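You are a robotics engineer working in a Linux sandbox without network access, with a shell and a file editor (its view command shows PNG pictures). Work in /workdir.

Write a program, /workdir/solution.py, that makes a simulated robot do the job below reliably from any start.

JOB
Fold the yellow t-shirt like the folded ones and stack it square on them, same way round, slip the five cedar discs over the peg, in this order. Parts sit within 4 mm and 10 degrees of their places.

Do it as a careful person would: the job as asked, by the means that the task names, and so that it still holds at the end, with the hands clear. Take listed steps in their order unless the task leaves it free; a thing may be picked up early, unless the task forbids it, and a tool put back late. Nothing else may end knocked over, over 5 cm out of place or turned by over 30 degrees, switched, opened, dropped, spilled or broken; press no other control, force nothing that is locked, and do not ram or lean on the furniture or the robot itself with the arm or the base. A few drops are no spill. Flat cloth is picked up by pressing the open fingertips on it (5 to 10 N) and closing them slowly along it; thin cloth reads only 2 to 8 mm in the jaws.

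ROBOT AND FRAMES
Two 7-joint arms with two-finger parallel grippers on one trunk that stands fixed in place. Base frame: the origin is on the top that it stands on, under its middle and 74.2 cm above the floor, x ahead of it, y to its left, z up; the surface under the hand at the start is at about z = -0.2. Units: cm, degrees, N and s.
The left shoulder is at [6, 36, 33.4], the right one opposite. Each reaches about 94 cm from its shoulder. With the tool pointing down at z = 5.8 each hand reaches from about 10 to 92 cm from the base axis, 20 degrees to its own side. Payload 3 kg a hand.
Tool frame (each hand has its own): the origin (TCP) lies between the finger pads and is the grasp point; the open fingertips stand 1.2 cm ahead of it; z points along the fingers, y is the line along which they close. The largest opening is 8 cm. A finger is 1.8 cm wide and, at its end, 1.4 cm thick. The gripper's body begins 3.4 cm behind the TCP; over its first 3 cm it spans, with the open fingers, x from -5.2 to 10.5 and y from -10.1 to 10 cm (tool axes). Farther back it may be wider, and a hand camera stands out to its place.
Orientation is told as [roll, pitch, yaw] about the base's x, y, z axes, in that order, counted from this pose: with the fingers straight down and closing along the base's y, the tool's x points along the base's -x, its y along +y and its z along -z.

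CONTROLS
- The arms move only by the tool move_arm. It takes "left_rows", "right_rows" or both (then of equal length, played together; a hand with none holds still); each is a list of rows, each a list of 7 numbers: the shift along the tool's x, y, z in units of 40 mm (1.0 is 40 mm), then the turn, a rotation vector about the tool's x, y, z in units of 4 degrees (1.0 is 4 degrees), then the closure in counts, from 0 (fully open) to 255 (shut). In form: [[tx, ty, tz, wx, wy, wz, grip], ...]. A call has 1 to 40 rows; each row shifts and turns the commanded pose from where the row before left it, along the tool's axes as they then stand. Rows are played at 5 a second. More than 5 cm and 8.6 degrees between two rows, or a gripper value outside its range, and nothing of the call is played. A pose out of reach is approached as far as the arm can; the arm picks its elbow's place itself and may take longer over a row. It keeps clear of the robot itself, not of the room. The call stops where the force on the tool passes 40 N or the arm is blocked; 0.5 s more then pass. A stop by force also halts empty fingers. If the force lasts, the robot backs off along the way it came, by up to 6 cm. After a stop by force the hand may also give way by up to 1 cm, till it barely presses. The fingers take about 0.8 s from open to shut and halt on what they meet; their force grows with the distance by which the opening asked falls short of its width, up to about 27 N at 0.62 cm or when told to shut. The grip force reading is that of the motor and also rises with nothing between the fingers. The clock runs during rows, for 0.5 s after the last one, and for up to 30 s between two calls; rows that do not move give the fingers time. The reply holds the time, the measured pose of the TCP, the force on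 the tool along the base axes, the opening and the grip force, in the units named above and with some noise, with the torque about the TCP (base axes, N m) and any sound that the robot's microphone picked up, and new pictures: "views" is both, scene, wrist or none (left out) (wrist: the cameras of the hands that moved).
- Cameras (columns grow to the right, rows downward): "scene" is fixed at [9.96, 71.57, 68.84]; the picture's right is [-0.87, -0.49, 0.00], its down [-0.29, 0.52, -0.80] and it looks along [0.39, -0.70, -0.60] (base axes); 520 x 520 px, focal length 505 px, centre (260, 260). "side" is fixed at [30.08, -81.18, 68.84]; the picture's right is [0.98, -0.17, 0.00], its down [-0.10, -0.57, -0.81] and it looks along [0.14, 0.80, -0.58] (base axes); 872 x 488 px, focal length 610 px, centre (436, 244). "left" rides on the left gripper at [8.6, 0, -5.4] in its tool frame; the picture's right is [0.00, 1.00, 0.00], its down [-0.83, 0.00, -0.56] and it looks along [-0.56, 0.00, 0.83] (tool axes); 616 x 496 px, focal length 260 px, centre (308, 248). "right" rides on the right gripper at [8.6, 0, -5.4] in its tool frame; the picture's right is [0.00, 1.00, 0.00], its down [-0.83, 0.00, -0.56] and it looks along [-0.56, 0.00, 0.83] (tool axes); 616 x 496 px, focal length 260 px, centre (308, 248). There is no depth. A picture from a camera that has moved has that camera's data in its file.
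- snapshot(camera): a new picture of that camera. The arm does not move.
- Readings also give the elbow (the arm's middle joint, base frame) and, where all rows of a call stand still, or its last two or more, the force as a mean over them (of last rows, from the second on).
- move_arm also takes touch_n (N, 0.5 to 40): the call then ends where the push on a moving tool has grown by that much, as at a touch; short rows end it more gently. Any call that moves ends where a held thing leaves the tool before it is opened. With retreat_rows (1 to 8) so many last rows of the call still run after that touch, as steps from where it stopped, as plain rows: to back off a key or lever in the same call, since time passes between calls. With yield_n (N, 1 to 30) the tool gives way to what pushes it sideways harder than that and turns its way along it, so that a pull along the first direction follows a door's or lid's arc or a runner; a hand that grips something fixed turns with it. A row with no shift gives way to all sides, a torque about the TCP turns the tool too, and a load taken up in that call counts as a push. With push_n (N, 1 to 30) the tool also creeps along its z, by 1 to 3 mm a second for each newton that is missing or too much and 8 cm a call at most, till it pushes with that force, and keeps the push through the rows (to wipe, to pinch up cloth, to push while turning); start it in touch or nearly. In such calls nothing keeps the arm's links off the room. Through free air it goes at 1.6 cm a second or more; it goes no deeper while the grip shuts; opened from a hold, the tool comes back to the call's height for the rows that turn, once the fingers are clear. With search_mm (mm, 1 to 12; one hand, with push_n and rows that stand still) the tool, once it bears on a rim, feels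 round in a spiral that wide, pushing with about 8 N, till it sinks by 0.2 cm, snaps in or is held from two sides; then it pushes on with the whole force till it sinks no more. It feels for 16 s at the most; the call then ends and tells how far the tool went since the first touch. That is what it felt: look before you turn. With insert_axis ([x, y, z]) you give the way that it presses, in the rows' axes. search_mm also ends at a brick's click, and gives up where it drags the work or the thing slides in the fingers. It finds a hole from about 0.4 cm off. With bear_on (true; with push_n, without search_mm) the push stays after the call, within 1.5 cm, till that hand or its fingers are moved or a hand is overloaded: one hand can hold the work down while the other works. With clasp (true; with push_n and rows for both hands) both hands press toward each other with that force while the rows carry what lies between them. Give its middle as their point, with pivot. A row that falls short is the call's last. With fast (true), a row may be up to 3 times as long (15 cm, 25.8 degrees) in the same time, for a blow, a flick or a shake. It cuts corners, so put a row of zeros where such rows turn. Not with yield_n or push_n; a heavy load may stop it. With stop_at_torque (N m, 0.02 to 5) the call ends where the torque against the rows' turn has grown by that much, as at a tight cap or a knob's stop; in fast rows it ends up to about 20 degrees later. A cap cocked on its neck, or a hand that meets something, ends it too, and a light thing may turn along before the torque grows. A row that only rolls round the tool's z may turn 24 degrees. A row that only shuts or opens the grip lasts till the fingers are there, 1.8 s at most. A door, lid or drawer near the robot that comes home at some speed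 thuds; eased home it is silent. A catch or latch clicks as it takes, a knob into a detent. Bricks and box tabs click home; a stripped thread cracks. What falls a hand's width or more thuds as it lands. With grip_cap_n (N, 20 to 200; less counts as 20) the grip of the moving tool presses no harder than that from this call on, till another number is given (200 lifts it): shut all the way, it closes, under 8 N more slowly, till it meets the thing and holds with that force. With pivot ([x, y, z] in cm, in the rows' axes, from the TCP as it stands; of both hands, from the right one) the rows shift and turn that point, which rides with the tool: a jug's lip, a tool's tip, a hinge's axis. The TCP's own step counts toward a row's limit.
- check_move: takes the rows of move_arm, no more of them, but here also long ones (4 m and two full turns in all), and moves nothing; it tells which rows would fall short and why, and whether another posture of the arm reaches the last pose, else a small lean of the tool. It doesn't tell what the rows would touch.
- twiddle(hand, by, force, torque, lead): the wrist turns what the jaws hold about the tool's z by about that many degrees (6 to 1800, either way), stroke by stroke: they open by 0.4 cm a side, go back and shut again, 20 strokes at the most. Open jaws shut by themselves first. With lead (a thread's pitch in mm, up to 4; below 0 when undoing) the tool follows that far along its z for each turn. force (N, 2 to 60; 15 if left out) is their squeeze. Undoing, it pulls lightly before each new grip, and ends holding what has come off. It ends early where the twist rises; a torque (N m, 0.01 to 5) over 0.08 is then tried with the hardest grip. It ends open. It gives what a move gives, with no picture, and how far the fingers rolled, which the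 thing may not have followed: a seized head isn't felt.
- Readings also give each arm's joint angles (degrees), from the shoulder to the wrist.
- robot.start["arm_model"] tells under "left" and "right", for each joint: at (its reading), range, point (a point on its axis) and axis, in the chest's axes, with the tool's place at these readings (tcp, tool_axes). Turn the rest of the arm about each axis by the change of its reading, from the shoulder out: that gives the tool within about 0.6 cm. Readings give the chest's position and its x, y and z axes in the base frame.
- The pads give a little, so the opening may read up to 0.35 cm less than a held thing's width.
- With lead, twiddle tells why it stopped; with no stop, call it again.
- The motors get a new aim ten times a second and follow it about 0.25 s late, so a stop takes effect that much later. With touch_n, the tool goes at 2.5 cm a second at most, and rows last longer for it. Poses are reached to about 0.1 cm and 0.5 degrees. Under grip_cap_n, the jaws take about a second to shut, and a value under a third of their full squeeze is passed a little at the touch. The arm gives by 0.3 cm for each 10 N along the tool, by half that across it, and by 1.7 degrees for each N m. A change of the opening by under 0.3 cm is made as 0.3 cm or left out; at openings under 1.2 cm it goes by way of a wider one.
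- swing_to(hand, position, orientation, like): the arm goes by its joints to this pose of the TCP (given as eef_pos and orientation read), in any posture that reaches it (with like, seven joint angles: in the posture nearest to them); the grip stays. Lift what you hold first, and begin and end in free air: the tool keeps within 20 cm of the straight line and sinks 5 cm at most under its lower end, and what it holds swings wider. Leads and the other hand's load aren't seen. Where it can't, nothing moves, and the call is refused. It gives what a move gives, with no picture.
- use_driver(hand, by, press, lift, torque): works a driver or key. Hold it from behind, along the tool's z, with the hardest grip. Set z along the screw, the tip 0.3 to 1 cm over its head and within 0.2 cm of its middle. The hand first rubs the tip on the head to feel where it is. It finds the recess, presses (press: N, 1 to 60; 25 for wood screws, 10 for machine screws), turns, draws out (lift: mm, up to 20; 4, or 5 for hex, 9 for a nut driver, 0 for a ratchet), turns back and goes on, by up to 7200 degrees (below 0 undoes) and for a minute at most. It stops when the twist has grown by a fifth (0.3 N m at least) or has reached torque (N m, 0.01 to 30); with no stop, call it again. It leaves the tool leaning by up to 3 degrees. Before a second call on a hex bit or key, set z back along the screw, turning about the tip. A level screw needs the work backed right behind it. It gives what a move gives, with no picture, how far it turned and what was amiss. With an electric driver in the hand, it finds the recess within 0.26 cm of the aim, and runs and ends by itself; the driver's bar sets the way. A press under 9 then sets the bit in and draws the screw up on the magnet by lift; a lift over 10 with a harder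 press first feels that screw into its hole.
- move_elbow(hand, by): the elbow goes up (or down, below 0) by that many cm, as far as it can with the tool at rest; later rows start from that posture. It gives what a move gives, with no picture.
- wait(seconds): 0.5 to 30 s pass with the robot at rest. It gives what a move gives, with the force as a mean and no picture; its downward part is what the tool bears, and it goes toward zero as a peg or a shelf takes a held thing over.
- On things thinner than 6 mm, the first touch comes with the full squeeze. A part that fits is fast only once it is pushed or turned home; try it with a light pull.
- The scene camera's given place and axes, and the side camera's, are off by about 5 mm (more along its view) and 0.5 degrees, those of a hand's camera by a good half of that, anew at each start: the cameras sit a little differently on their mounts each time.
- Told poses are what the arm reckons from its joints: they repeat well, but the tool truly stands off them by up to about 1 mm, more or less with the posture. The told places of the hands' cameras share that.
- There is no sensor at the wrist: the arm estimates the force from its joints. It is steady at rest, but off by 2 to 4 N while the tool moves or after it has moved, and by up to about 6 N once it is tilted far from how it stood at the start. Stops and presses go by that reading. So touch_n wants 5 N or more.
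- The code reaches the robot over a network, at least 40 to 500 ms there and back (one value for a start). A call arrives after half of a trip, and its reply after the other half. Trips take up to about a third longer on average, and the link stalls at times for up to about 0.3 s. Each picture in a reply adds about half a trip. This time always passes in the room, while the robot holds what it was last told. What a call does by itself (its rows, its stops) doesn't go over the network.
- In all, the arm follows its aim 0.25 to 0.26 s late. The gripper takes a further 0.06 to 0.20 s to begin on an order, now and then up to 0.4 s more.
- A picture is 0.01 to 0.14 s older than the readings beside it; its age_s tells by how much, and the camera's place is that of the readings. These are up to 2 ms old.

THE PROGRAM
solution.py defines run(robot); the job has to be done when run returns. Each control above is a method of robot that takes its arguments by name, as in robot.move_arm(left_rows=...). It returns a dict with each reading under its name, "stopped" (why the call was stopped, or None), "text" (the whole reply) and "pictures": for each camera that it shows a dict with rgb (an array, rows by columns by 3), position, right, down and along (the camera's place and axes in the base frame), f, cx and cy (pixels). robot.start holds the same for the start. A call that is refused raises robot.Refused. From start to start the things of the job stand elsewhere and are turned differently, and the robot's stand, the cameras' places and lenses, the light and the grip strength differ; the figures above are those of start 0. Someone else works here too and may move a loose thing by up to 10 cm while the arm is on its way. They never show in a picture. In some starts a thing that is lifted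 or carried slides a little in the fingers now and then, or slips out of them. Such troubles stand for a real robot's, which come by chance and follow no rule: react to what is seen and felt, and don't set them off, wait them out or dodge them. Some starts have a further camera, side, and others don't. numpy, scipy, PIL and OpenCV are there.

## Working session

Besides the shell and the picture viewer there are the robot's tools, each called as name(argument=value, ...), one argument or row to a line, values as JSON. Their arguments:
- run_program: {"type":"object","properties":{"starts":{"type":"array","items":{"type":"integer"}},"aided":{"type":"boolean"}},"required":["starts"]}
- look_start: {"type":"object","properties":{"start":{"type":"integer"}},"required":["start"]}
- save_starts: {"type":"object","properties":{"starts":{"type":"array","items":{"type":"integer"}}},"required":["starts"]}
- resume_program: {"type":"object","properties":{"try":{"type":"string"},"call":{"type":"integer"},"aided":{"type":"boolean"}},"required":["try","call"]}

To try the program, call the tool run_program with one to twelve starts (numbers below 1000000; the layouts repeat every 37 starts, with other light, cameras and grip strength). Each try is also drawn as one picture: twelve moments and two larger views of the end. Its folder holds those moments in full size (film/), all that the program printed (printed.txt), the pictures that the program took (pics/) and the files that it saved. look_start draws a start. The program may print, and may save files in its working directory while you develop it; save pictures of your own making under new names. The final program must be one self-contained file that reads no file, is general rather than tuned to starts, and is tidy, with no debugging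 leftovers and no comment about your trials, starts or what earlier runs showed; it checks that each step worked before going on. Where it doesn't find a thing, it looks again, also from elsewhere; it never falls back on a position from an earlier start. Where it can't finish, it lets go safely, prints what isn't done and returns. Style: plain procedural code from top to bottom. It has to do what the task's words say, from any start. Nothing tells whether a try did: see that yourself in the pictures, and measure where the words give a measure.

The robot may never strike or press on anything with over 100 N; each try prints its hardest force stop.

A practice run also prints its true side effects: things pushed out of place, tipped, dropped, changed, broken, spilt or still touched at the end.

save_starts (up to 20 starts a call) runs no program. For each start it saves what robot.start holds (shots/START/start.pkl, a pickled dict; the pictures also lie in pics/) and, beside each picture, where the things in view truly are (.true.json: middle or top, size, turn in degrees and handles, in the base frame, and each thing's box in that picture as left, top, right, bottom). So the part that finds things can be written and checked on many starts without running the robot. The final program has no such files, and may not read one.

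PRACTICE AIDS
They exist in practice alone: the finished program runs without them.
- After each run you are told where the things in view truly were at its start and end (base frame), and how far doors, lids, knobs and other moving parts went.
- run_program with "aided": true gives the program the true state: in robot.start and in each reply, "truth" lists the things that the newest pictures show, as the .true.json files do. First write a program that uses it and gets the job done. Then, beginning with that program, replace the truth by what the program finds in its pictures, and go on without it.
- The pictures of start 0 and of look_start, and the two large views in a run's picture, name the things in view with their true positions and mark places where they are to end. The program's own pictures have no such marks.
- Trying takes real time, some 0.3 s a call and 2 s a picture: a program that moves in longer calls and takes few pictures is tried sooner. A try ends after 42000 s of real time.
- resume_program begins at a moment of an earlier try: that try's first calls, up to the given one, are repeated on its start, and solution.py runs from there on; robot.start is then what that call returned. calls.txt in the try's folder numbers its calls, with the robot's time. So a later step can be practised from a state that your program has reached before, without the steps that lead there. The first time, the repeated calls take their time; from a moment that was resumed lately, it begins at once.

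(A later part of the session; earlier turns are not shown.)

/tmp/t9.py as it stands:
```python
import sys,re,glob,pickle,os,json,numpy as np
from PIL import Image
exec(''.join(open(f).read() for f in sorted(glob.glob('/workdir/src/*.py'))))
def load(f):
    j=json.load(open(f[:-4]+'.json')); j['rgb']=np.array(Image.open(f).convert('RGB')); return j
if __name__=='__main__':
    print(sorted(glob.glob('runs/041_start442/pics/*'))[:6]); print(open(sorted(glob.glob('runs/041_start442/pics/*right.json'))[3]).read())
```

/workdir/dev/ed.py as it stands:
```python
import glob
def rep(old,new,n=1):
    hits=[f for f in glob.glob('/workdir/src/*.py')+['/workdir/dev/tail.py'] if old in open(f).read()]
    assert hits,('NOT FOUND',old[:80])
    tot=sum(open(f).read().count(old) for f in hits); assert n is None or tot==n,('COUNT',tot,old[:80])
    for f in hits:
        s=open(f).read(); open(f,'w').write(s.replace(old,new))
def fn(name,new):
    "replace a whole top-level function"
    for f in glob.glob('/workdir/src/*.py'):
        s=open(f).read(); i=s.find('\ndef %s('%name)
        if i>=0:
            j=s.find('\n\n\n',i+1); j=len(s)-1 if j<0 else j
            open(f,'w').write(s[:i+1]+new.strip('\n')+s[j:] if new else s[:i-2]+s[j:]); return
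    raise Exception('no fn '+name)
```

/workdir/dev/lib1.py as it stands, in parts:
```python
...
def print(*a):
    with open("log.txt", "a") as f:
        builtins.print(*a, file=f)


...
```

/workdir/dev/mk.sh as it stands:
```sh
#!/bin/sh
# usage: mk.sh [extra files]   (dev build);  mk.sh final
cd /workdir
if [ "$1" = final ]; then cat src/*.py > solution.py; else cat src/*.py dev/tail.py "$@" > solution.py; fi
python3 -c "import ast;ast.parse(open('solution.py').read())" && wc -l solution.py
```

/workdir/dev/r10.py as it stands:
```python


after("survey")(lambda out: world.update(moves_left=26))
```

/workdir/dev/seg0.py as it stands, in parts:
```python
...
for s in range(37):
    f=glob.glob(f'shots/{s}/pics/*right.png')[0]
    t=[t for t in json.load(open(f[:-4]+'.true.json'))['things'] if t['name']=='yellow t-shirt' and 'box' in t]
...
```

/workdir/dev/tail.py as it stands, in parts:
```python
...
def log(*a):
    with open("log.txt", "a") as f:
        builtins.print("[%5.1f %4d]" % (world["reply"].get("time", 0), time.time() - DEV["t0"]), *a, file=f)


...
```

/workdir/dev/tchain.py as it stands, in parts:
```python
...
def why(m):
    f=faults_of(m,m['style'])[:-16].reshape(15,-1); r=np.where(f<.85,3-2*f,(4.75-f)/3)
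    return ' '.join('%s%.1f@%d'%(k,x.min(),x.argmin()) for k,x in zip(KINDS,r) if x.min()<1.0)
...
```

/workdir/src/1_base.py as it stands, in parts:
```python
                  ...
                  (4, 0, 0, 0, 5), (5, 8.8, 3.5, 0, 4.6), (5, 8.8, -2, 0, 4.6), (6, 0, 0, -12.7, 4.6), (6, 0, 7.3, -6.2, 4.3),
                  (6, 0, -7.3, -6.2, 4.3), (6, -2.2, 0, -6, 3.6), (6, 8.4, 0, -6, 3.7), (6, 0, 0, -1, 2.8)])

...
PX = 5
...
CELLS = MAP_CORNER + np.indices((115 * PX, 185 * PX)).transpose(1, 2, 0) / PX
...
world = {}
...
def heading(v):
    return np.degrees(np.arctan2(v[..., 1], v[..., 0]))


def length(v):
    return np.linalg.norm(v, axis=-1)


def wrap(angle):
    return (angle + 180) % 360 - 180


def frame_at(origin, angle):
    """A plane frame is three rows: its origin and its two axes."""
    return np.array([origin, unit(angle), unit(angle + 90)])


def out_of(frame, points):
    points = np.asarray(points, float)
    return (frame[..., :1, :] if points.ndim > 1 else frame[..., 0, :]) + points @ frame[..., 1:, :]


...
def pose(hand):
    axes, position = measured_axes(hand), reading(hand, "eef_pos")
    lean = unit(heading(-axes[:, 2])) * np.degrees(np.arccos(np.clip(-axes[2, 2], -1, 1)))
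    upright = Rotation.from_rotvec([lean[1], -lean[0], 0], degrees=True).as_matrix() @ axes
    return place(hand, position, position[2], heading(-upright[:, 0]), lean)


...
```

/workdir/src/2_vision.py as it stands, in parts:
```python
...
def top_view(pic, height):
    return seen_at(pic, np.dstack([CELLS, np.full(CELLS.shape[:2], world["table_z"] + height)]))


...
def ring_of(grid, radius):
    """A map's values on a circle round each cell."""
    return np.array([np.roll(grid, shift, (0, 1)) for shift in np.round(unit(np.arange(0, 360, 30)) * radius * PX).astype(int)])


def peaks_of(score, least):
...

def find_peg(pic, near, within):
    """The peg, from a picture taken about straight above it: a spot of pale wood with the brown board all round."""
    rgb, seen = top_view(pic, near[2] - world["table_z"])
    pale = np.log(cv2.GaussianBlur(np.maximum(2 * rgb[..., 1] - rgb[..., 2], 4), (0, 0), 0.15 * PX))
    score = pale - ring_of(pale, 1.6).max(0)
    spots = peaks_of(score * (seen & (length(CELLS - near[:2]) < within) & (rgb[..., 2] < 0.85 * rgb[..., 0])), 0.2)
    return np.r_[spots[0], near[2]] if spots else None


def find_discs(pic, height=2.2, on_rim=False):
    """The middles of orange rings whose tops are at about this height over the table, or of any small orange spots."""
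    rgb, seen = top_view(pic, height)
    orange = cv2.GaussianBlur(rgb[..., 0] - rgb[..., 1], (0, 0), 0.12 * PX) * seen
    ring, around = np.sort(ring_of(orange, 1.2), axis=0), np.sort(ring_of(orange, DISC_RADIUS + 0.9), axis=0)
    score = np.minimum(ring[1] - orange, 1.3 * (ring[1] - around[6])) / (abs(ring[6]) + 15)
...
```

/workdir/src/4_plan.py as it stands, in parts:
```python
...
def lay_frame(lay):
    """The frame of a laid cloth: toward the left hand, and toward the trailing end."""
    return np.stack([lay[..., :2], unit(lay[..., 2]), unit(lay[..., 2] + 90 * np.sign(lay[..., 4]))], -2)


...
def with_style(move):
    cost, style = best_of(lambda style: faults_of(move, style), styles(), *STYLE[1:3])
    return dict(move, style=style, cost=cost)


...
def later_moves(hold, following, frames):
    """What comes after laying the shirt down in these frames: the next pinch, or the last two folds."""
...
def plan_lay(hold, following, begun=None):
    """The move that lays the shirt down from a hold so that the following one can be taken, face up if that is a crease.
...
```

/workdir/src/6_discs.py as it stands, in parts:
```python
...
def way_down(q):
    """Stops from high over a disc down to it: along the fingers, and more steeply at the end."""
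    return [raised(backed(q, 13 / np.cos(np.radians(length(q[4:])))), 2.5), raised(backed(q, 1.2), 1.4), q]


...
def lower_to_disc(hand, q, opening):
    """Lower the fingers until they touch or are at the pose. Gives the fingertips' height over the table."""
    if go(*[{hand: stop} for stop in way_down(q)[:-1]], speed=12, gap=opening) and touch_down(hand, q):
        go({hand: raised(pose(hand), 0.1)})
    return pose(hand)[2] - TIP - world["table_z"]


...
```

```bash
cd /workdir; python3 - <<'E'
import glob,re,numpy as np
for d in sorted(glob.glob('runs/0*_start*/log.txt')):
    t=open(d).read(); P=[eval(m) for m in re.findall(r'locate_peg True (\[.*?\])',t)]
    if len(P)>1: print(d[5:-8],[np.round(np.array(p)-P[0],1)[:2].tolist() for p in P[1:]][:6])
E
ls runs/041_start442 | head -40; cat dev/tchain.py | head -60
```

```text
018_start32 [[0.0, -1.5]]
019_start370 [[0.1, 0.0]]
020_start32 [[-0.8, 2.5]]
040_start407 [[-0.0, 0.1]]
040_start409 [[1.4, -8.4]]
040_start413 [[0.0, -0.0]]
040_start420 [[0.2, -0.1], [0.2, -0.1]]
040_start424 [[-0.0, 0.2]]
040_start435 [[-0.1, 0.1], [-0.2, 0.4], [-0.1, 0.2], [-0.1, 0.2], [-0.2, 0.1]]
041_start442 [[-0.1, 0.2], [1.5, -8.1], [1.5, -8.0], [1.6, -8.1], [1.5, -8.0], [1.6, -8.2]]
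041_start443 [[0.1, -0.1]]
041_start444 [[-0.0, 0.1], [-0.1, 0.5]]
041_start446 [[0.1, -0.1]]
calls.txt
film
film.png
final1.png
log.txt
m03.pkl
m04.pkl
m05.pkl
m06.pkl
m07.pkl
m08.pkl
o01.pkl
o01.png
o02.pkl
o02.png
o03.pkl
o03.png
o04.pkl
o04.png
o05.pkl
o05.png
o06.pkl
o06.png
o07.pkl
o07.png
o08.pkl
o08.png
o09.pkl
o09.png
pics
printed.txt
solution.py
world.pkl
# ideal chain simulation
exec(open('/workdir/dev/tplan.py').read().split("if __name__")[0])
KINDS=['Llim','Lreach','Lpole','Lself','Lbent','Lhand','Rlim','Rreach','Rpole','Rself','Rbent','Rhand','arms','Ltip','Rtip']
def why(m):
    f=faults_of(m,m['style'])[:-16].reshape(15,-1); r=np.where(f<.85,3-2*f,(4.75-f)/3)
    return ' '.join('%s%.1f@%d'%(k,x.min(),x.argmin()) for k,x in zip(KINDS,r) if x.min()<1.0)
def laid(move,hold):
    fr=lay_frame(move['lay']); held=held_points(hold)
    F=frame_at(held.mean(0),heading(held[0]-held[1])); sg=np.sign(into(F,np.array([0,19.]))[1])
    face=sg*np.sign(move['lay'][4]); h=held*(face,1)
    turn=heading(fr[1])-heading(h[0]-h[1]); origin=out_of(frame_at(out_of(fr,(0,-1)),turn),-h.mean(0))
    n=-np.sign(move['lay'][4])*unit(heading(h[0]-h[1])+90)
    lie=np.r_[origin,turn,heading(n),(h.mean(0)-(0,21))@n+(1.5 if hold[0]!='crease' else 0)]
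    c=into(frame_at(lie[:2],lie[2]),CELLS); mask=(np.maximum(in_shirt(c),in_shirt(mirrored(lie,c)))>0)&(past_crease(lie,c)<0)
    return dict(mask=mask,depth=depth_in(mask),outline=outline_of(mask),dot=None),lie,int(face)
if __name__=='__main__':
  for s in map(int,sys.argv[1:]):
    T=synth(s); t=time.time()
    q=place('right',world['work'][0],1.5,20); world['reply']={'right_eef_pos':q[:3],'right_orientation':[0,0,20],'right_joint angles':postures('right',upright('right',q),q[None])[0]}
    _,hi,lo=[x['right'] for x in plan_trail('right')]; sp=np.array([lo[:2]+44*unit(lo[3]),lo[:2]]); print('trail',hi.round(),lo.round())
    m0=best_move([(0,('sleeves',1,1),sp)])
    print('== %d'%s,T[0].round(),round(heading(T[1])),'sleeves %d'%m0['cost'],m0['lay'][[0,1,2,4]].round().astype(int),why(m0),'%.0fs %d plans'%(time.time()-t,len(world['lay_costs'])))
    for order in (1,-1):
        m,hold,out=m0,('sleeves',1,order),[]
        for k in range(7):
            shirt,lie,face=laid(m,hold); face_of=lambda *a:face
            m=best_move(holds_on(shirt,lie))
            if m is None: out.append('NONE'); break
            hold=m['hold']; out.append('%s%+d%s %d (%d>%d%s) %s'%(hold[0][:4],hold[1],'LR'[hold[2]<0],m['cost'],m['start'][2],m['lay'][2],'oi'[int(m['lay'][4]<0)],why(m)))
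            if hold[0]=='crease':
                for mm in later_moves(hold,None,lay_frame(m['lay'])):
                    mm=with_style(mm); out.append('%d %s'%(mm['cost'],why(mm)))
                break
        print('   ','| '.join(out),'%.0fs'%(time.time()-t),flush=True)
```

```bash
cd /workdir; python3 - <<'E'
exec(open('dev/ed.py').read())
rep("(6, -2.2, 0, -6, 3.6)","(6, 0, 0, -7, 3.6)")
fn('find_peg','''
def find_peg(pic, near, within):
    """The peg, from a picture taken about straight above it: a spot of pale wood with the brown board all round.

    The board's label can look much the same, so a spot where the peg is expected counts before all others."""
    rgb, seen = top_view(pic, near[2] - world["table_z"])
    pale = np.log(cv2.GaussianBlur(np.maximum(2 * rgb[..., 1] - rgb[..., 2], 4), (0, 0), 0.15 * PX))
    score = (pale - ring_of(pale, 1.6).max(0)) * (seen & (rgb[..., 2] < 0.85 * rgb[..., 0]))
    for radius in (2, within):
        spots = peaks_of(score * (length(CELLS - near[:2]) < radius), 0.2)
        if spots:
            return np.r_[spots[0], near[2]]
    return None
''')
rep('''way_down(q)[:-1]], speed=12, gap=opening) and touch_down''','''way_down(q)[:-1]], speed=2.5, gap=opening, touch_n=12) and touch_down''')
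E
cat > /tmp/t12.py <<'E'
exec(open('/workdir/dev/tchain.py').read().split("\nif __name__")[0])
for s in sys.argv[1:]:
    world.update(pickle.load(open('/workdir/runs/%s/world.pkl'%s,'rb'))); t=time.time()
    print('==',s,world['pile']['frame'][0].round(),round(heading(world['pile']['frame'][1])))
    for hold in [('crease',1,1),('crease',-1,-1),('crease',-1,1),('crease',1,-1)]:
        m=plan_lay(hold,None); out=[]
        for mm in later_moves(hold,None,lay_frame(m['lay'])):
            mm=with_style(mm); out.append('%d %s'%(mm['cost'],why(mm)))
        print(hold,round(m['cost']),m['lay'].round(),why(m),out,mm['style'].round().astype(int).tolist(),'%.0f'%(time.time()-t))
E
python3 /tmp/t12.py 041_start421 041_start24 041_start14 041_start431
```

```text
== 041_start421 [33. 23.] 32
('crease', 1, 1) 20 [ 69. -11. 121.  40.  37.]  ['0 ', '16 '] [6, -8, -35, -14, 40, 12, 5, -1, 4, 20, 22, 7, -7, -2, -2, 8] 7
('crease', -1, -1) 1743 [ 54. -11.  37.  40.  27.] Llim0.8@8 Ltip0.9@6 ['25 Ltip0.2@2', '279 Llim-1.7@13 Lself-0.0@12 arms-1.8@4'] [21, 3, -40, -22, 40, 12, 0, 2, 71, 20, 45, 8, 40, 9, 5, -1] 15
('crease', -1, 1) 35 [ 48. -26. 129.  40. -35.]  ['0 ', '22 '] [22, -6, -36, -15, 40, 12, -29, 2, 65, 17, 24, 4, 13, -10, -1, -18] 22
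('crease', 1, -1) 1260 [ 40.  13.  21.  40. -37.] Rhand-2.1@6 Ltip0.9@6 Rtip0.9@6 ['15 Ltip0.7@2', '50 Lself1.0@12 Lhand0.7@2 arms0.5@4'] [10, -4, -40, -22, 40, 12, -29, 21, 25, 12, 37, 10, 7, 6, -29, 17] 30
== 041_start24 [ 52. -10.] -14
('crease', 1, 1) 207 [ 50. -23. 157.  40.  31.] Lhand0.5@6 arms-0.1@2 Ltip0.9@6 Rtip0.9@6 ['20 Rtip0.5@2', '23 '] [49, -2, 11, -6, -4, -19, 51, 4, -73, 13, 3, 8, -28, -14, 0, 0] 6
('crease', -1, -1) 221 [ 44. -43.  76.  40.  29.] Lhand0.4@6 ['20 Lhand1.0@3 Rbent0.5@2', '88 Llim0.2@2 Lpole0.7@0 arms-0.7@4'] [-5, 20, 15, 13, -6, -1, 3, 6, -20, 20, 11, 12, 9, 0, 0, -1] 14
('crease', -1, 1) 4186 [ 33. -43. 130.  40. -26.] arms-8.6@6 ['74 Lhand-0.8@2 Ltip0.4@2', '1347 Llim-6.7@2 Rlim0.7@0 Rbent-0.3@2 arms0.7@1'] [12, 16, 12, 12, -2, 1, 24, 14, 3, -10, 16, 6, 14, 2, 2, -6] 21
('crease', 1, -1) 13028 [ 21. -39. 103.  40. -36.] Rlim-0.3@6 arms0.8@6 Ltip0.9@6 ['61 Lhand-0.2@2 Ltip0.3@2', '9680 Llim-3.3@4 Lpole-1.2@2 Rbent0.1@2 arms-14.0@2'] [23, 20, 16, 16, 19, -2, 12, 8, 2, 20, 19, 13, -6, 0, -5, 5] 27
== 041_start14 [39. -7.] -15
('crease', 1, 1) 9266 [ 52. -29. 112.  40.  35.] Lhand-11.1@6 arms-4.9@0 Ltip0.9@6 Rtip0.9@6 ['85 Lhand-0.2@2 Ltip0.2@2 Rtip0.0@2', '3204 Llim-8.3@0 Lreach0.4@4 Rlim0.2@0 Rbent-0.7@2 arms-0.0@4 Ltip0.5@2'] [0, -2, 23, 20, 17, -17, 47, 27, 12, 6, 3, -12, -10, 2, 13, -37] 7
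('crease', -1, -1) 219 [ 46. -40.  79.  40.  30.] Lhand0.9@6 Ltip0.9@6 Rtip0.9@6 ['18 Rbent0.7@2', '67 Lpole0.3@0 arms-0.6@4'] [-15, 20, 29, 13, -23, 0, 1, 3, -21, 20, 16, 13, 21, 0, 0, -1] 13
('crease', -1, 1) 60668 [ 24. -48. 115.  40. -39.] arms-22.6@6 Ltip0.9@6 ['985 arms-4.9@8 Rtip-6.4@2', '26602 Llim-19.3@1 Lreach-22.4@4 Rlim-7.5@0 Rself-2.7@6 Rbent-4.6@2 arms-1.5@2'] [-19, 20, 27, 14, 14, -11, 9, 26, -30, -19, 4, -1, -27, -6, -15, 31] 17
('crease', 1, -1) 492 [ 29. -40.  71.  40. -35.] Llim0.8@0 Lhand0.3@6 Rlim0.2@8 ['9 Ltip0.7@2', '80 Llim-0.3@2 arms-0.1@4'] [0, 20, 18, 13, 2, -1, 3, 6, -11, 20, 9, 12, 7, -1, 0, -1] 26
== 041_start431 [ 52. -10.] -14
('crease', 1, 1) 1728 [ 53. -24. 164.  40.  30.] Llim0.4@0 Lhand0.4@5 arms0.3@0 Ltip0.9@6 Rtip0.9@6 ['581 Rtip-6.4@2', '154 Llim0.8@4 Lhand-0.9@2 arms0.1@4'] [32, 1, 12, 7, 5, -14, 23, -22, 2, 2, 8, 10, -7, -17, 39, 1] 6
('crease', -1, -1) 253 [ 44. -43.  76.  40.  29.] Lhand0.4@6 ['16 Rbent0.5@2', '112 Llim-0.1@2 Lpole0.5@0 arms-0.9@4'] [-7, 20, 10, 15, -2, 0, -6, -1, -20, 20, 11, 14, 4, -2, 5, -4] 12
('crease', -1, 1) 1906 [ 37. -39. 133.  40. -39.] Lhand0.8@6 arms-0.4@6 ['701 Lhand-0.6@2 Ltip-6.4@2 Rtip-1.2@2', '15 Rbent0.5@2'] [6, 20, 15, 13, 0, 0, 5, 3, 13, -8, 17, 10, 6, 0, 0, -1] 18
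('crease', 1, -1) 275 [ 31. -38.  79.  40. -30.] Llim-1.0@0 Lhand0.4@6 ['6 ', '89 Lpole0.2@0 arms-1.0@4'] [-13, 20, 17, 13, -1, -1, 3, 6, -23, 20, 13, 12, 6, 0, 0, -1] 24
```

```bash
cd /workdir; cat > /tmp/t13.py <<'E'
exec(open('/tmp/t9.py').read().split("if __name__")[0])
for d in sorted(glob.glob('runs/04[01]_start*')):
    txt=open(d+'/log.txt').read(); m=re.search(r'locate_peg True (\[.*?\])',txt)
    if not m: continue
    world.update(pickle.load(open(d+'/world.pkl','rb'))); peg=np.array(eval(m[1])); out=[]
    pile=world['pile']; ahead = frame_at(pile["frame"][0], wrap(4 * heading(pile["frame"][1])) / 4); bp=out_of(ahead, np.subtract((-pile["size"][0] / 2, 0), (6,0)))
    for f in sorted(glob.glob(d+'/pics/*right.png'))+sorted(glob.glob(d+'/pics/*left.png'))[2:3]:
        j=json.load(open(f[:-4]+'.json')); p=np.array(j['position'])
        if 'left' in f or length(p[:2]-peg[:2])<2 and abs(p[2]-38)<1.5:
            r=find_peg(load(f),np.r_[bp,9.6] if 'left' in f else peg,9 if 'left' in f else 12)
            out.append('%s%.1f'%('L:'*('left' in f),-1 if r is None else length((r-peg)[:2])))
    print(d[5:8],d[-3:],' '.join(out[:9]+out[-1:]),'%.1f'%length(bp-peg[:2]))
E
python3 /tmp/t13.py
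```

```text
040 407 0.1 0.2 0.1 0.2 0.3 0.2 0.4 0.2 0.4 L:0.2 1.8
040 409 0.2 0.2 0.3 0.3 0.2 0.3 0.2 L:0.4 L:0.4 2.1
040 413 0.5 0.6 0.5 0.5 0.5 0.6 0.6 0.5 0.5 L:0.6 2.1
040 416 0.2 0.2 0.2 0.2 0.3 0.3 0.2 0.3 0.2 L:0.4 2.1
040 420 0.2 0.2 0.2 0.1 0.2 0.1 0.1 0.1 0.0 L:0.5 2.2
040 424 0.1 0.2 0.1 0.1 0.2 0.2 0.2 0.1 0.3 L:0.5 2.1
040 435 0.6 0.6 0.5 0.7 0.6 0.7 0.9 0.9 0.8 L:0.2 1.6
040 436 0.2 0.2 0.2 0.2 0.2 0.3 0.3 L:0.2 L:0.2 1.8
040 439 0.3 0.2 0.2 0.3 0.3 0.2 0.2 0.2 L:0.3 L:0.3 1.9
041 t14 0.3 0.3 0.2 0.2 0.3 0.3 0.3 L:0.3 L:0.3 1.5
041 t24 0.4 0.3 0.3 0.4 0.3 0.4 0.4 0.4 L:0.4 L:0.4 2.2
041 428 0.4 0.4 0.4 0.5 0.3 0.5 0.4 L:0.3 L:0.3 1.5
041 431 0.3 0.3 0.2 0.1 0.2 0.2 0.3 L:0.7 L:0.7 2.2
041 436 0.2 0.2 0.2 0.2 0.2 0.3 0.3 0.3 L:0.5 L:0.5 2.0
041 441 0.4 0.3 0.4 0.3 0.2 0.3 0.3 0.3 L:0.3 L:0.3 1.8
041 442 0.6 0.6 0.6 0.6 0.7 0.7 0.6 0.8 L:0.6 L:0.6 2.1
041 443 0.1 0.1 0.2 0.1 0.1 0.2 0.2 0.2 L:0.4 L:0.4 2.2
041 444 0.2 0.1 0.3 0.3 0.5 0.5 0.5 0.5 0.6 L:0.7 2.1
041 445 0.4 0.3 0.3 0.4 0.4 0.3 0.4 0.3 L:0.2 L:0.2 1.9
041 446 0.2 0.2 0.3 0.3 0.4 0.4 0.4 0.3 L:0.1 L:0.1 1.7
```

```bash
cd /workdir
dev/mk.sh dev/r10.py
```

```text
1796 solution.py
```

run_program(
  starts=[421,442,447,448,449,450,451,452,453,454,455,456],
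)

```text
start 421: the program ran to its end; ended at 796 s after 393 calls; force stops 0; side effects: none; picture: runs/042_start421/film.png
truly, at the start (base frame, cm): yellow t-shirt middle [63.8, -30.7, 2.9], its own corners (two of the hem, then the upper outer ends) [[61.8, -33.4, 0.6], [64.3, -32.5, -0.1], [73.5, -34.5, -0.1], [56.0, -23.9, 0.0]], the middle of its top edge [66.5, -26.8, 0.0], 21% lying open; cedar disc middle [15.6, -6.0, 1.4], turned -133.0 degrees; cedar disc middle [12.3, -0.9, 1.4], turned -121.0 degrees; cedar disc middle [11.1, 5.0, 1.4], turned 121.0 degrees; cedar disc middle [7.7, 10.7, 1.4], turned 121.0 degrees; cedar disc middle [3.5, 14.5, 1.4], turned -155.0 degrees; folded green t-shirt middle [32.2, 23.5, 3.7], turned 122.0 degrees; folded blue t-shirt middle [31.9, 24.2, 1.6], turned 119.0 degrees
truly, at the end (base frame, cm): yellow t-shirt middle [33.2, 24.6, 6.1], its own corners (two of the hem, then the upper outer ends) [[29.3, 18.6, 5.6], [22.8, 24.8, 5.1], [30.5, 18.5, 5.8], [26.1, 24.3, 6.1]], the middle of its top edge [23.9, 17.5, 4.9], 27% lying open; cedar disc middle [16.0, 14.7, 1.4], turned -57.0 degrees; cedar disc middle [16.0, 14.5, 3.0], turned -40.0 degrees; cedar disc middle [16.0, 14.5, 4.6], turned -160.0 degrees; cedar disc middle [16.0, 14.7, 6.2], turned -160.0 degrees; cedar disc middle [15.9, 14.5, 7.8], turned -80.0 degrees; folded green t-shirt middle [32.2, 23.6, 3.7], turned 122.0 degrees; washing board middle [28.5, 21.9, 4.6], turned 120.0 degrees; folded blue t-shirt middle [31.9, 24.4, 1.6], turned 119.0 degrees; cedar board middle [11.1, 5.0, 0.2], turned 121.0 degrees; orange towel middle [24.1, 50.4, 2.3], its own corners [[20.2, 57.5, 0.3], [16.6, 43.8, 1.3], [34.4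, 50.7, 0.1], [18.1, 53.9, 5.2]], 24% lying open

start 442: the program ran to its end; ended at 836 s after 346 calls; force stops 0; side effects: none; picture: runs/042_start442/film.png
truly, at the start (base frame, cm): yellow t-shirt middle [67.8, -36.8, 2.5], its own corners (two of the hem, then the upper outer ends) [[64.8, -38.2, 0.3], [67.4, -38.7, -0.4], [74.4, -44.9, -0.4], [64.2, -27.1, -0.4]], the middle of its top edge [72.0, -34.7, -0.4], 22% lying open; cedar disc middle [26.0, -4.5, 0.8], turned 119.0 degrees; cedar disc middle [26.8, 6.2, 1.1], turned 102.0 degrees; cedar disc middle [25.4, 12.6, 1.1], turned 102.0 degrees; cedar disc middle [24.0, 19.1, 1.1], turned 102.0 degrees; cedar disc middle [21.1, 28.9, 0.8], turned -96.0 degrees; folded green t-shirt middle [51.3, 23.2, 3.4], turned 103.0 degrees; folded blue t-shirt middle [51.2, 24.1, 1.3], turned 101.0 degrees; washing board middle [47.2, 22.9, 4.3], turned 102.0 degrees; cedar board middle [25.4, 12.6, -0.1], turned 102.0 degrees; orange towel middle [52.3, 51.4, 2.0], its own corners [[51.0, 59.3, 0.0], [43.1, 47.5, 0.9], [62.2, 48.3, -0.2], [47.8, 56.6, 4.8]], 24% lying open
truly, at the end (base frame, cm): yellow t-shirt middle [52.3, 24.0, 6.0], its own corners (two of the hem, then the upper outer ends) [[46.2, 21.0, 5.2], [42.4, 24.3, 5.5], [48.9, 20.2, 6.4], [47.6, 26.6, 6.4]], the middle of its top edge [40.8, 24.5, 4.9], 25% lying open; cedar disc middle [33.0, 20.3, 1.1], turned -176.0 degrees; cedar disc middle [32.9, 20.2, 2.7], turned 166.0 degrees; cedar disc middle [33.0, 20.3, 4.3], turned 124.0 degrees; cedar disc middle [33.0, 20.2, 5.9], turned 176.0 degrees; cedar disc middle [33.0, 20.3, 7.5], turned -18.0 degrees; folded green t-shirt middle [51.3, 23.4, 3.4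], turned 103.0 degrees; washing board middle [47.2, 23.1, 4.3], turned 101.0 degrees; folded blue t-shirt middle [51.2, 24.3, 1.3], turned 100.0 degrees; cedar board middle [25.4, 12.7, -0.1], turned 102.0 degrees; orange towel middle [52.3, 51.4, 2.0], its own corners [[51.0, 59.3, 0.0], [43.1, 47.5, 0.9], [62.2, 48.3, -0.2], [47.8, 56.6, 4.8]], 24% lying open

start 447: the program ran to its end; ended at 863 s after 327 calls; force stops 0; side effects: none; picture: runs/042_start447/film.png
truly, at the start (base frame, cm): yellow t-shirt middle [37.8, -54.5, 2.8], its own corners (two of the hem, then the upper outer ends) [[34.6, -55.7, 0.5], [37.2, -56.3, -0.2], [43.7, -63.0, -0.2], [34.9, -44.5, -0.1]], the middle of its top edge [42.1, -52.7, -0.1], 21% lying open; cedar disc middle [13.4, -16.1, 1.1], turned 131.0 degrees; cedar disc middle [10.5, -7.5, 1.3], turned 120.0 degrees; cedar disc middle [10.6, 0.4, 1.3], turned -147.0 degrees; cedar disc middle [13.7, 7.2, 1.3], turned 85.0 degrees; cedar disc middle [13.5, 17.4, 1.1], turned -111.0 degrees; folded green t-shirt middle [41.1, 3.1, 3.6], turned 86.0 degrees; folded blue t-shirt middle [41.2, 3.9, 1.5], turned 83.0 degrees; washing board middle [37.1, 4.0, 4.5], turned 85.0 degrees; orange towel middle [50.3, 29.7, 2.2], its own corners [[51.4, 37.7, 0.2], [40.4, 28.8, 1.2], [58.9, 23.9, 0.0], [47.5, 36.1, 5.1]], 24% lying open
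truly, at the end (base frame, cm): yellow t-shirt middle [42.8, 2.4, 6.1], its own corners (two of the hem, then the upper outer ends) [[32.5, -0.4, 4.8], [36.5, 9.1, 5.4], [36.7, 0.6, 6.3], [38.1, 6.5, 5.2]], the middle of its top edge [31.7, 3.9, 4.8], 27% lying open; cedar disc middle [22.8, 5.1, 2.9], turned -177.0 degrees; cedar disc middle [22.8, 5.2, 1.3], turned -171.0 degrees; cedar disc middle [22.7, 5.2, 4.5], turned -57.0 degrees; cedar disc middle [22.7, 5.2, 6.1], turned 168.0 degrees; cedar disc middle [22.8, 5.2, 7.7], turned -37.0 degrees; folded green t-shirt middle [41.3, 3.1, 3.6], turned 86.0 degrees; washing board middle [37.2, 4.0, 4.5], turned 85.0 degrees; folded blue t-shirt middle [41.4, 3.9, 1.5], turned 83.0 degrees; cedar board middle [13.1, 0.6, 0.1], turned 85.0 degrees; orange towel middle [50.3, 29.7, 2.2], its own corners [[51.4, 37.7, 0.2], [40.4, 28.8, 1.2], [58.9, 23.9, 0.0], [47.5, 36.1, 5.1]], 24% lying open

start 448: the program ran to its end; ended at 721 s after 311 calls; force stops 0; side effects: none; picture: runs/042_start448/film.png
truly, at the start (base frame, cm): yellow t-shirt middle [42.7, -47.7, 2.8], its own corners (two of the hem, then the upper outer ends) [[39.3, -47.3, 0.6], [41.3, -49.1, -0.1], [44.0, -58.1, -0.2], [44.8, -37.6, -0.1]], the middle of its top edge [47.4, -48.2, -0.1], 21% lying open; cedar disc middle [18.6, 2.0, 1.3], turned -54.0 degrees; cedar disc middle [22.4, 7.9, 1.3], turned 77.0 degrees; cedar disc middle [20.7, 14.5, 1.2], turned -89.0 degrees; cedar disc middle [25.4, 20.7, 1.3], turned 77.0 degrees; cedar disc middle [28.4, 30.7, 1.0], turned -89.0 degrees; folded green t-shirt middle [51.9, 13.0, 3.6], turned 78.0 degrees; folded blue t-shirt middle [52.2, 13.8, 1.5], turned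 76.0 degrees; washing board middle [48.0, 14.4, 4.5], turned 77.0 degrees; orange towel middle [64.7, 38.1, 2.2], its own corners [[66.8, 45.9, 0.2], [54.7, 38.5, 1.2], [72.3, 31.2, 0.0], [62.7, 44.8, 5.1]], 24% lying open; cedar board middle [23.9, 14.3, 0.1], turned 77.0 degrees
truly, at the end (base frame, cm): yellow t-shirt middle [53.1, 12.9, 6.3], its own corners (two of the hem, then the upper outer ends) [[43.3, 11.8, 5.8], [45.1, 16.8, 5.1], [48.7, 10.7, 6.4], [47.7, 18.8, 6.8]], the middle of its top edge [43.5, 15.0, 4.8], 23% lying open; cedar disc middle [34.1, 17.6, 1.3], turned 9.0 degrees; cedar disc middle [34.1, 17.6, 2.9], turned 141.0 degrees; cedar disc middle [34.1, 17.5, 4.5], turned -12.0 degrees; cedar disc middle [34.0, 17.6, 6.1], turned 139.0 degrees; cedar disc middle [34.0, 17.5, 7.7], turned -28.0 degrees; folded green t-shirt middle [52.0, 13.0, 3.6], turned 78.0 degrees; washing board middle [48.1, 14.4, 4.5], turned 77.0 degrees; folded blue t-shirt middle [52.3, 13.8, 1.5], turned 76.0 degrees; cedar board middle [23.9, 14.3, 0.1], turned 77.0 degrees; orange towel middle [64.7, 38.1, 2.2], its own corners [[66.8, 45.9, 0.2], [54.7, 38.5, 1.2], [72.3, 31.2, 0.0], [62.7, 44.8, 5.1]], 24% lying open

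start 449: the program ran to its end; ended at 763 s after 319 calls; force stops 1, the hardest at 50 N; side effects: none; picture: runs/042_start449/film.png
truly, at the start (base frame, cm): yellow t-shirt middle [43.1, -39.0, 2.8], its own corners (two of the hem, then the upper outer ends) [[39.7, -38.3, 0.6], [41.6, -40.2, -0.1], [43.7, -49.3, -0.1], [45.8, -29.0, -0.1]], the middle of its top edge [47.7, -39.7, -0.1], 21% lying open; cedar disc middle [24.1, 6.1, 1.1], turned 89.0 degrees; cedar disc middle [25.5, 16.3, 1.4], turned 76.0 degrees; cedar disc middle [27.1, 22.7, 1.4], turned 76.0 degrees; cedar disc middle [28.8, 29.1, 1.4], turned 76.0 degrees; cedar disc middle [30.4, 35.5, 1.4], turned 76.0 degrees; orange towel middle [68.5, 45.5, 2.3], its own corners [[70.8, 53.2, 0.3], [58.5, 46.1, 1.2], [76.0, 38.4, 0.1], [66.7, 52.2, 5.1]], 24% lying open; folded green t-shirt middle [55.1, 20.7, 3.7], turned 77.0 degrees; folded blue t-shirt middle [55.4, 21.5, 1.6], turned 74.0 degrees; washing board middle [51.2, 22.2, 4.6], turned 76.0 degrees; cedar board middle [27.1, 22.7, 0.2], turned 76.0 degrees
truly, at the end (base frame, cm): yellow t-shirt middle [58.1, 20.5, 6.3], its own corners (two of the hem, then the upper outer ends) [[48.1, 21.4, 5.7], [50.6, 23.4, 5.2], [50.8, 17.2, 6.2], [55.3, 23.9, 6.9]], the middle of its top edge [47.3, 22.6, 5.1], 25% lying open; cedar disc middle [37.3, 25.6, 1.4], turned 144.0 degrees; cedar disc middle [37.3, 25.6, 3.0], turned 138.0 degrees; cedar disc middle [37.4, 25.6, 4.6], turned 135.0 degrees; cedar disc middle [37.3, 25.5, 6.2], turned 134.0 degrees; cedar disc middle [37.4, 25.6, 7.8], turned 135.0 degrees; folded green t-shirt middle [55.2, 20.6, 3.7], turned 77.0 degrees; washing board middle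 [51.4, 22.1, 4.6], turned 76.0 degrees; folded blue t-shirt middle [55.5, 21.3, 1.6], turned 74.0 degrees; cedar board middle [27.1, 22.7, 0.2], turned 76.0 degrees; orange towel middle [68.5, 45.5, 2.3], its own corners [[70.8, 53.2, 0.3], [58.5, 46.1, 1.2], [76.0, 38.4, 0.1], [66.7, 52.2, 5.1]], 24% lying open

start 450: the program ran to its end; ended at 983 s after 407 calls; force stops 0; side effects: none; picture: runs/042_start450/film.png
truly, at the start (base frame, cm): yellow t-shirt middle [35.0, -57.4, 2.6], its own corners (two of the hem, then the upper outer ends) [[31.6, -57.5, 0.4], [33.8, -58.9, -0.3], [37.8, -67.4, -0.3], [35.5, -47.1, -0.2]], the middle of its top edge [39.7, -57.2, -0.2], 22% lying open; cedar disc middle [11.7, -15.9, 1.2], turned 86.0 degrees; cedar disc middle [12.2, -9.3, 1.2], turned 86.0 degrees; cedar disc middle [12.7, -2.7, 1.2], turned 86.0 degrees; cedar disc middle [13.2, 3.9, 1.2], turned 86.0 degrees; cedar disc middle [13.6, 10.5, 1.2], turned 86.0 degrees; folded green t-shirt middle [40.7, 0.0, 3.5], turned 87.0 degrees; folded blue t-shirt middle [40.9, 0.8, 1.4], turned 85.0 degrees; washing board middle [36.7, 0.8, 4.4], turned 86.0 degrees
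truly, at the end (base frame, cm): yellow t-shirt middle [40.7, 0.5, 6.0], its own corners (two of the hem, then the upper outer ends) [[33.5, -2.8, 4.8], [32.0, 6.2, 5.0], [33.1, -3.1, 6.2], [35.3, 4.0, 6.3]], the middle of its top edge [30.6, 2.3, 4.7], 26% lying open; cedar disc middle [22.3, 1.9, 1.2], turned 177.0 degrees; cedar disc middle [22.3, 1.9, 2.8], turned 160.0 degrees; cedar disc middle [22.3, 1.9, 6.0], turned 177.0 degrees; cedar disc middle [22.3, 1.9, 4.4], turned 158.0 degrees; cedar disc middle [22.2, 1.8, 7.6], turned 178.0 degrees; folded green t-shirt middle [40.7, 0.0, 3.5], turned 87.0 degrees; washing board middle [36.7, 0.8, 4.4], turned 86.0 degrees; folded blue t-shirt middle [40.9, 0.9, 1.4], turned 84.0 degrees; cedar board middle [12.7, -2.7, 0.0], turned 86.0 degrees; orange towel middle [49.5, 26.8, 2.1], its own corners [[50.4, 34.8, 0.1], [39.6, 25.6, 1.1], [58.1, 21.1, -0.1], [46.5, 33.1, 4.9]], 24% lying open

start 451: the program ran to its end; ended at 748 s after 357 calls; force stops 0; side effects: none; picture: runs/042_start451/film.png
truly, at the start (base frame, cm): yellow t-shirt middle [50.1, -53.5, 2.8], its own corners (two of the hem, then the upper outer ends) [[47.2, -55.3, 0.6], [49.9, -55.4, -0.1], [57.6, -60.7, -0.2], [45.4, -44.3, -0.1]], the middle of its top edge [54.1, -50.9, -0.1], 22% lying open; cedar disc middle [22.8, -15.9, 1.3], turned -98.0 degrees; cedar disc middle [22.8, -10.5, 1.3], turned 87.0 degrees; cedar disc middle [23.6, -5.4, 1.3], turned -101.0 degrees; cedar disc middle [23.5, 2.7, 1.3], turned 87.0 degrees; cedar disc middle [25.5, 8.4, 1.3], turned 163.0 degrees; folded green t-shirt middle [51.0, -0.4, 3.7], turned 88.0 degrees; folded blue t-shirt middle [51.1, 0.4, 1.5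], turned 86.0 degrees; washing board middle [46.9, 0.3, 4.5], turned 87.0 degrees; cedar board middle [23.1, -3.9, 0.1], turned 87.0 degrees; orange towel middle [59.2, 26.5, 2.2], its own corners [[60.0, 34.5, 0.2], [49.4, 25.2, 1.2], [68.0, 21.0, 0.0], [56.2, 32.7, 5.1]], 24% lying open
truly, at the end (base frame, cm): yellow t-shirt middle [52.7, -0.3, 6.3], its own corners (two of the hem, then the upper outer ends) [[46.0, -3.8, 5.4], [44.8, 4.0, 4.9], [47.6, -0.4, 7.2], [47.3, 0.2, 7.2]], the middle of its top edge [41.9, 1.0, 5.2], 26% lying open; cedar disc middle [32.5, 1.0, 7.7], turned -15.0 degrees; cedar disc middle [32.5, 1.1, 1.3], turned 164.0 degrees; cedar disc middle [32.4, 1.1, 2.9], turned -29.0 degrees; cedar disc middle [32.4, 1.1, 4.5], turned 176.0 degrees; cedar disc middle [32.5, 1.1, 6.1], turned -118.0 degrees; folded green t-shirt middle [51.0, -0.4, 3.7], turned 88.0 degrees; washing board middle [46.9, 0.3, 4.5], turned 87.0 degrees; folded blue t-shirt middle [51.1, 0.4, 1.5], turned 86.0 degrees; cedar board middle [23.1, -4.0, 0.1], turned 87.0 degrees; orange towel middle [59.2, 26.5, 2.2], its own corners [[60.0, 34.5, 0.2], [49.4, 25.2, 1.2], [68.0, 21.0, 0.0], [56.2, 32.7, 5.1]], 24% lying open

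start 452: the program ran to its end; ended at 1378 s after 536 calls; force stops 1, the hardest at 40 N; side effects: none; picture: runs/042_start452/film.png
truly, at the start (base frame, cm): yellow t-shirt middle [48.5, -39.3, 2.5], its own corners (two of the hem, then the upper outer ends) [[46.1, -41.6, 0.3], [48.7, -41.2, -0.4], [57.4, -44.8, -0.4], [42.0, -31.3, -0.4]], the middle of its top edge [51.8, -35.9, -0.4], 22% lying open; cedar disc middle [21.9, -2.9, 1.1], turned -28.0 degrees; cedar disc middle [23.1, 5.2, 1.1], turned 92.0 degrees; cedar disc middle [22.9, 11.8, 1.1], turned 92.0 degrees; cedar disc middle [22.7, 18.3, 1.1], turned 92.0 degrees; cedar disc middle [22.4, 24.9, 1.1], turned 92.0 degrees; folded green t-shirt middle [50.3, 17.7, 3.4], turned 93.0 degrees; folded blue t-shirt middle [50.3, 18.5, 1.3], turned 91.0 degrees; orange towel middle [56.2, 45.3, 2.0], its own corners [[56.2, 53.3, 0.0], [46.4, 43.1, 0.9], [65.3, 40.6, -0.2], [52.6, 51.2, 4.8]], 24% lying open; washing board middle [46.2, 18.1, 4.3], turned 92.0 degrees
truly, at the end (base frame, cm): yellow t-shirt middle [51.8, 19.3, 5.9], its own corners (two of the hem, then the upper outer ends) [[42.2, 16.9, 4.8], [43.3, 23.2, 5.0], [51.0, 20.4, 8.9], [45.3, 20.6, 6.5]], the middle of its top edge [41.2, 17.4, 4.7], 26% lying open; cedar disc middle [31.7, 17.9, 1.1], turned 12.0 degrees; cedar disc middle [31.6, 17.7, 2.7], turned 128.0 degrees; cedar disc middle [31.6, 17.7, 4.3], turned 155.0 degrees; cedar disc middle [31.7, 17.9, 5.9], turned 155.0 degrees; cedar disc middle [31.7, 17.8, 7.5], turned 155.0 degrees; folded green t-shirt middle [50.3, 17.9, 3.4], turned 93.0 degrees; washing board middle [46.1, 18.2, 4.3], turned 92.0 degrees; folded blue t-shirt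 middle [50.3, 18.7, 1.3], turned 90.0 degrees; cedar board middle [22.9, 11.7, -0.1], turned 92.0 degrees; orange towel middle [56.2, 45.3, 2.0], its own corners [[56.2, 53.3, 0.0], [46.4, 43.1, 0.9], [65.3, 40.6, -0.2], [52.6, 51.2, 4.8]], 24% lying open

start 453: the program ran to its end; ended at 1140 s after 467 calls; force stops 1, the hardest at 42 N; side effects: none; picture: runs/042_start453/film.png
truly, at the start (base frame, cm): yellow t-shirt middle [36.7, -63.5, 2.4], its own corners (two of the hem, then the upper outer ends) [[33.4, -64.3, 0.2], [35.9, -65.2, -0.5], [41.6, -72.7, -0.5], [35.0, -53.3, -0.5]], the middle of its top edge [41.2, -62.2, -0.4], 21% lying open; cedar disc middle [6.8, -15.6, 0.8], turned 154.0 degrees; cedar disc middle [12.0, -9.1, 1.0], turned 40.0 degrees; cedar disc middle [11.4, -2.9, 1.0], turned 85.0 degrees; cedar disc middle [13.8, -15.9, 0.7], turned 76.0 degrees; cedar disc middle [9.3, 12.1, 0.7], turned 129.0 degrees; folded green t-shirt middle [39.0, -2.6, 3.3], turned 85.0 degrees; folded blue t-shirt middle [39.2, -1.7, 1.2], turned 83.0 degrees; washing board middle [35.0, -1.7, 4.2], turned 84.0 degrees; orange towel middle [48.5, 24.0, 1.9], its own corners [[49.7, 31.9, -0.1], [38.6, 23.1, 0.9], [57.0, 18.1, -0.3], [45.8, 30.3, 4.7]], 24% lying open
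truly, at the end (base frame, cm): yellow t-shirt middle [39.4, -2.4, 6.0], its own corners (two of the hem, then the upper outer ends) [[29.4, -5.2, 4.5], [32.3, -0.1, 4.7], [35.4, -3.6, 6.4], [37.1, 1.9, 5.7]], the middle of its top edge [28.2, -0.1, 4.5], 24% lying open; cedar disc middle [20.6, -0.2, 7.4], turned -97.0 degrees; cedar disc middle [20.7, -0.3, 4.2], turned 122.0 degrees; cedar disc middle [20.6, -0.2, 2.6], turned -172.0 degrees; cedar disc middle [20.7, -0.3, 1.0], turned 168.0 degrees; cedar disc middle [20.6, -0.2, 5.8], turned -142.0 degrees; folded green t-shirt middle [39.1, -2.6, 3.3], turned 86.0 degrees; washing board middle [35.1, -1.7, 4.2], turned 84.0 degrees; folded blue t-shirt middle [39.2, -1.8, 1.2], turned 83.0 degrees; cedar board middle [11.5, -2.9, -0.2], turned 85.0 degrees; orange towel middle [48.5, 24.0, 1.9], its own corners [[49.7, 31.9, -0.1], [38.6, 23.1, 0.9], [57.0, 18.1, -0.3], [45.8, 30.3, 4.7]], 24% lying open

start 454: the program ran to its end; ended at 964 s after 363 calls; force stops 1, the hardest at 40 N; side effects: none; picture: runs/042_start454/film.png
truly, at the start (base frame, cm): yellow t-shirt middle [42.3, -55.9, 2.5], its own corners (two of the hem, then the upper outer ends) [[39.2, -57.2, 0.3], [41.8, -57.7, -0.4], [48.6, -64.1, -0.4], [39.0, -46.0, -0.4]], the middle of its top edge [46.6, -53.9, -0.3], 22% lying open; cedar disc middle [11.9, -14.7, 0.8], turned 99.0 degrees; cedar disc middle [14.1, -8.5, 1.1], turned 136.0 degrees; cedar disc middle [11.7, 2.2, 0.9], turned -51.0 degrees; cedar disc middle [17.5, 9.1, 1.1], turned 101.0 degrees; cedar disc middle [17.4, 19.0, 0.9], turned 64.0 degrees; folded green t-shirt middle [43.0, 5.7, 3.4], turned 88.0 degrees; folded blue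 t-shirt middle [43.1, 6.6, 1.3], turned 85.0 degrees; washing board middle [39.0, 6.5, 4.3], turned 87.0 degrees; orange towel middle [51.4, 32.6, 2.0], its own corners [[52.2, 40.7, 0.0], [41.5, 31.4, 1.0], [60.1, 27.1, -0.2], [48.4, 38.9, 4.8]], 24% lying open
truly, at the end (base frame, cm): yellow t-shirt middle [45.2, 5.7, 5.9], its own corners (two of the hem, then the upper outer ends) [[34.9, 3.7, 4.9], [38.7, 9.4, 5.3], [40.6, 5.6, 6.4], [41.0, 11.2, 5.5]], the middle of its top edge [34.0, 6.6, 5.1], 25% lying open; cedar disc middle [24.7, 7.8, 7.5], turned -173.0 degrees; cedar disc middle [24.7, 7.8, 1.1], turned -158.0 degrees; cedar disc middle [24.7, 7.8, 2.7], turned 46.0 degrees; cedar disc middle [24.6, 7.6, 5.9], turned 6.0 degrees; cedar disc middle [24.7, 7.6, 4.3], turned 166.0 degrees; folded green t-shirt middle [43.1, 5.9, 3.4], turned 87.0 degrees; washing board middle [39.1, 6.7, 4.3], turned 86.0 degrees; folded blue t-shirt middle [43.3, 6.8, 1.3], turned 85.0 degrees; cedar board middle [15.2, 2.3, -0.1], turned 87.0 degrees; orange towel middle [51.4, 32.6, 2.0], its own corners [[52.2, 40.7, 0.0], [41.5, 31.4, 1.0], [60.1, 27.1, -0.2], [48.4, 38.9, 4.8]], 24% lying open

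start 455: the program ran to its end; ended at 771 s after 355 calls; force stops 0; side effects: none; picture: runs/042_start455/film.png
truly, at the start (base frame, cm): yellow t-shirt middle [62.1, -34.8, 3.0], its own corners (two of the hem, then the upper outer ends) [[58.8, -35.6, 0.8], [61.2, -36.6, 0.1], [66.9, -44.1, 0.0], [60.5, -24.6, 0.1]], the middle of its top edge [66.6, -33.6, 0.1], 21% lying open; cedar disc middle [28.3, -1.5, 1.4], turned 56.0 degrees; cedar disc middle [27.5, 8.4, 1.5], turned 100.0 degrees; cedar disc middle [26.4, 14.9, 1.5], turned 100.0 degrees; cedar disc middle [25.3, 21.4, 1.5], turned 100.0 degrees; cedar disc middle [24.1, 27.9, 1.5], turned 100.0 degrees; folded green t-shirt middle [52.7, 24.5, 3.8], turned 101.0 degrees; folded blue t-shirt middle [52.7, 25.3, 1.7], turned 98.0 degrees; washing board middle [48.6, 24.3, 4.7], turned 100.0 degrees; orange towel middle [54.8, 52.6, 2.4], its own corners [[53.7, 60.6, 0.4], [45.4, 49.1, 1.4], [64.5, 49.2, 0.2], [50.4, 58.0, 5.3]], 24% lying open
truly, at the end (base frame, cm): yellow t-shirt middle [52.4, 25.2, 6.4], its own corners (two of the hem, then the upper outer ends) [[46.1, 20.5, 5.0], [44.4, 26.0, 5.3], [48.4, 20.6, 6.7], [44.9, 26.8, 6.8]], the middle of its top edge [41.1, 23.9, 4.4], 27% lying open; cedar disc middle [34.8, 21.7, 1.5], turned 124.0 degrees; cedar disc middle [34.7, 21.7, 3.1], turned 151.0 degrees; cedar disc middle [34.7, 21.8, 4.7], turned 166.0 degrees; cedar disc middle [34.7, 21.7, 6.3], turned 165.0 degrees; cedar disc middle [34.7, 21.8, 7.9], turned 171.0 degrees; folded green t-shirt middle [53.1, 24.5, 3.8], turned 101.0 degrees; washing board middle [49.0, 24.3, 4.7], turned 100.0 degrees; folded blue t-shirt middle [53.0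, 25.3, 1.7], turned 99.0 degrees; cedar board middle [26.2, 14.7, 0.3], turned 100.0 degrees; orange towel middle [54.8, 52.6, 2.4], its own corners [[53.7, 60.6, 0.4], [45.4, 49.1, 1.4], [64.5, 49.2, 0.2], [50.4, 58.0, 5.3]], 24% lying open

start 456: the program ran to its end; ended at 678 s after 312 calls; force stops 0; side effects: none; picture: runs/042_start456/film.png
truly, at the start (base frame, cm): yellow t-shirt middle [47.8, -36.9, 2.6], its own corners (two of the hem, then the upper outer ends) [[44.4, -37.3, 0.4], [46.8, -38.6, -0.3], [51.6, -46.6, -0.4], [47.4, -26.6, -0.3]], the middle of its top edge [52.5, -36.2, -0.3], 22% lying open; cedar disc middle [17.1, -5.1, 1.1], turned 95.0 degrees; cedar disc middle [16.6, 1.5, 1.1], turned 95.0 degrees; cedar disc middle [14.2, 8.0, 1.1], turned 91.0 degrees; cedar disc middle [13.2, 14.0, 1.1], turned 175.0 degrees; cedar disc middle [11.2, 20.6, 0.8], turned 9.0 degrees; folded green t-shirt middle [43.1, 15.2, 3.4], turned 96.0 degrees; folded blue t-shirt middle [43.2, 16.1, 1.3], turned 93.0 degrees; orange towel middle [47.8, 43.0, 2.0], its own corners [[47.5, 51.1, 0.0], [38.2, 40.4, 1.0], [57.2, 38.7, -0.2], [43.9, 48.8, 4.9]], 24% lying open; washing board middle [39.0, 15.4, 4.3], turned 95.0 degrees
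truly, at the end (base frame, cm): yellow t-shirt middle [44.4, 15.8, 6.1], its own corners (two of the hem, then the upper outer ends) [[37.9, 12.3, 5.6], [36.6, 20.0, 5.7], [42.1, 13.2, 6.2], [38.9, 19.5, 7.0]], the middle of its top edge [34.1, 13.7, 4.7], 26% lying open; cedar disc middle [24.6, 14.3, 1.1], turned 164.0 degrees; cedar disc middle [24.6, 14.3, 2.7], turned 163.0 degrees; cedar disc middle [24.6, 14.3, 4.3], turned 159.0 degrees; cedar disc middle [24.6, 14.4, 5.9], turned -130.0 degrees; cedar disc middle [24.5, 14.4, 7.5], turned 69.0 degrees; folded green t-shirt middle [43.1, 15.3, 3.4], turned 96.0 degrees; washing board middle [39.0, 15.4, 4.3], turned 94.0 degrees; folded blue t-shirt middle [43.2, 16.1, 1.3], turned 93.0 degrees; cedar board middle [16.0, 8.1, -0.1], turned 94.0 degrees; orange towel middle [47.8, 43.0, 2.0], its own corners [[47.5, 51.1, 0.0], [38.2, 40.4, 1.0], [57.2, 38.7, -0.2], [43.9, 48.8, 4.9]], 24% lying open
```

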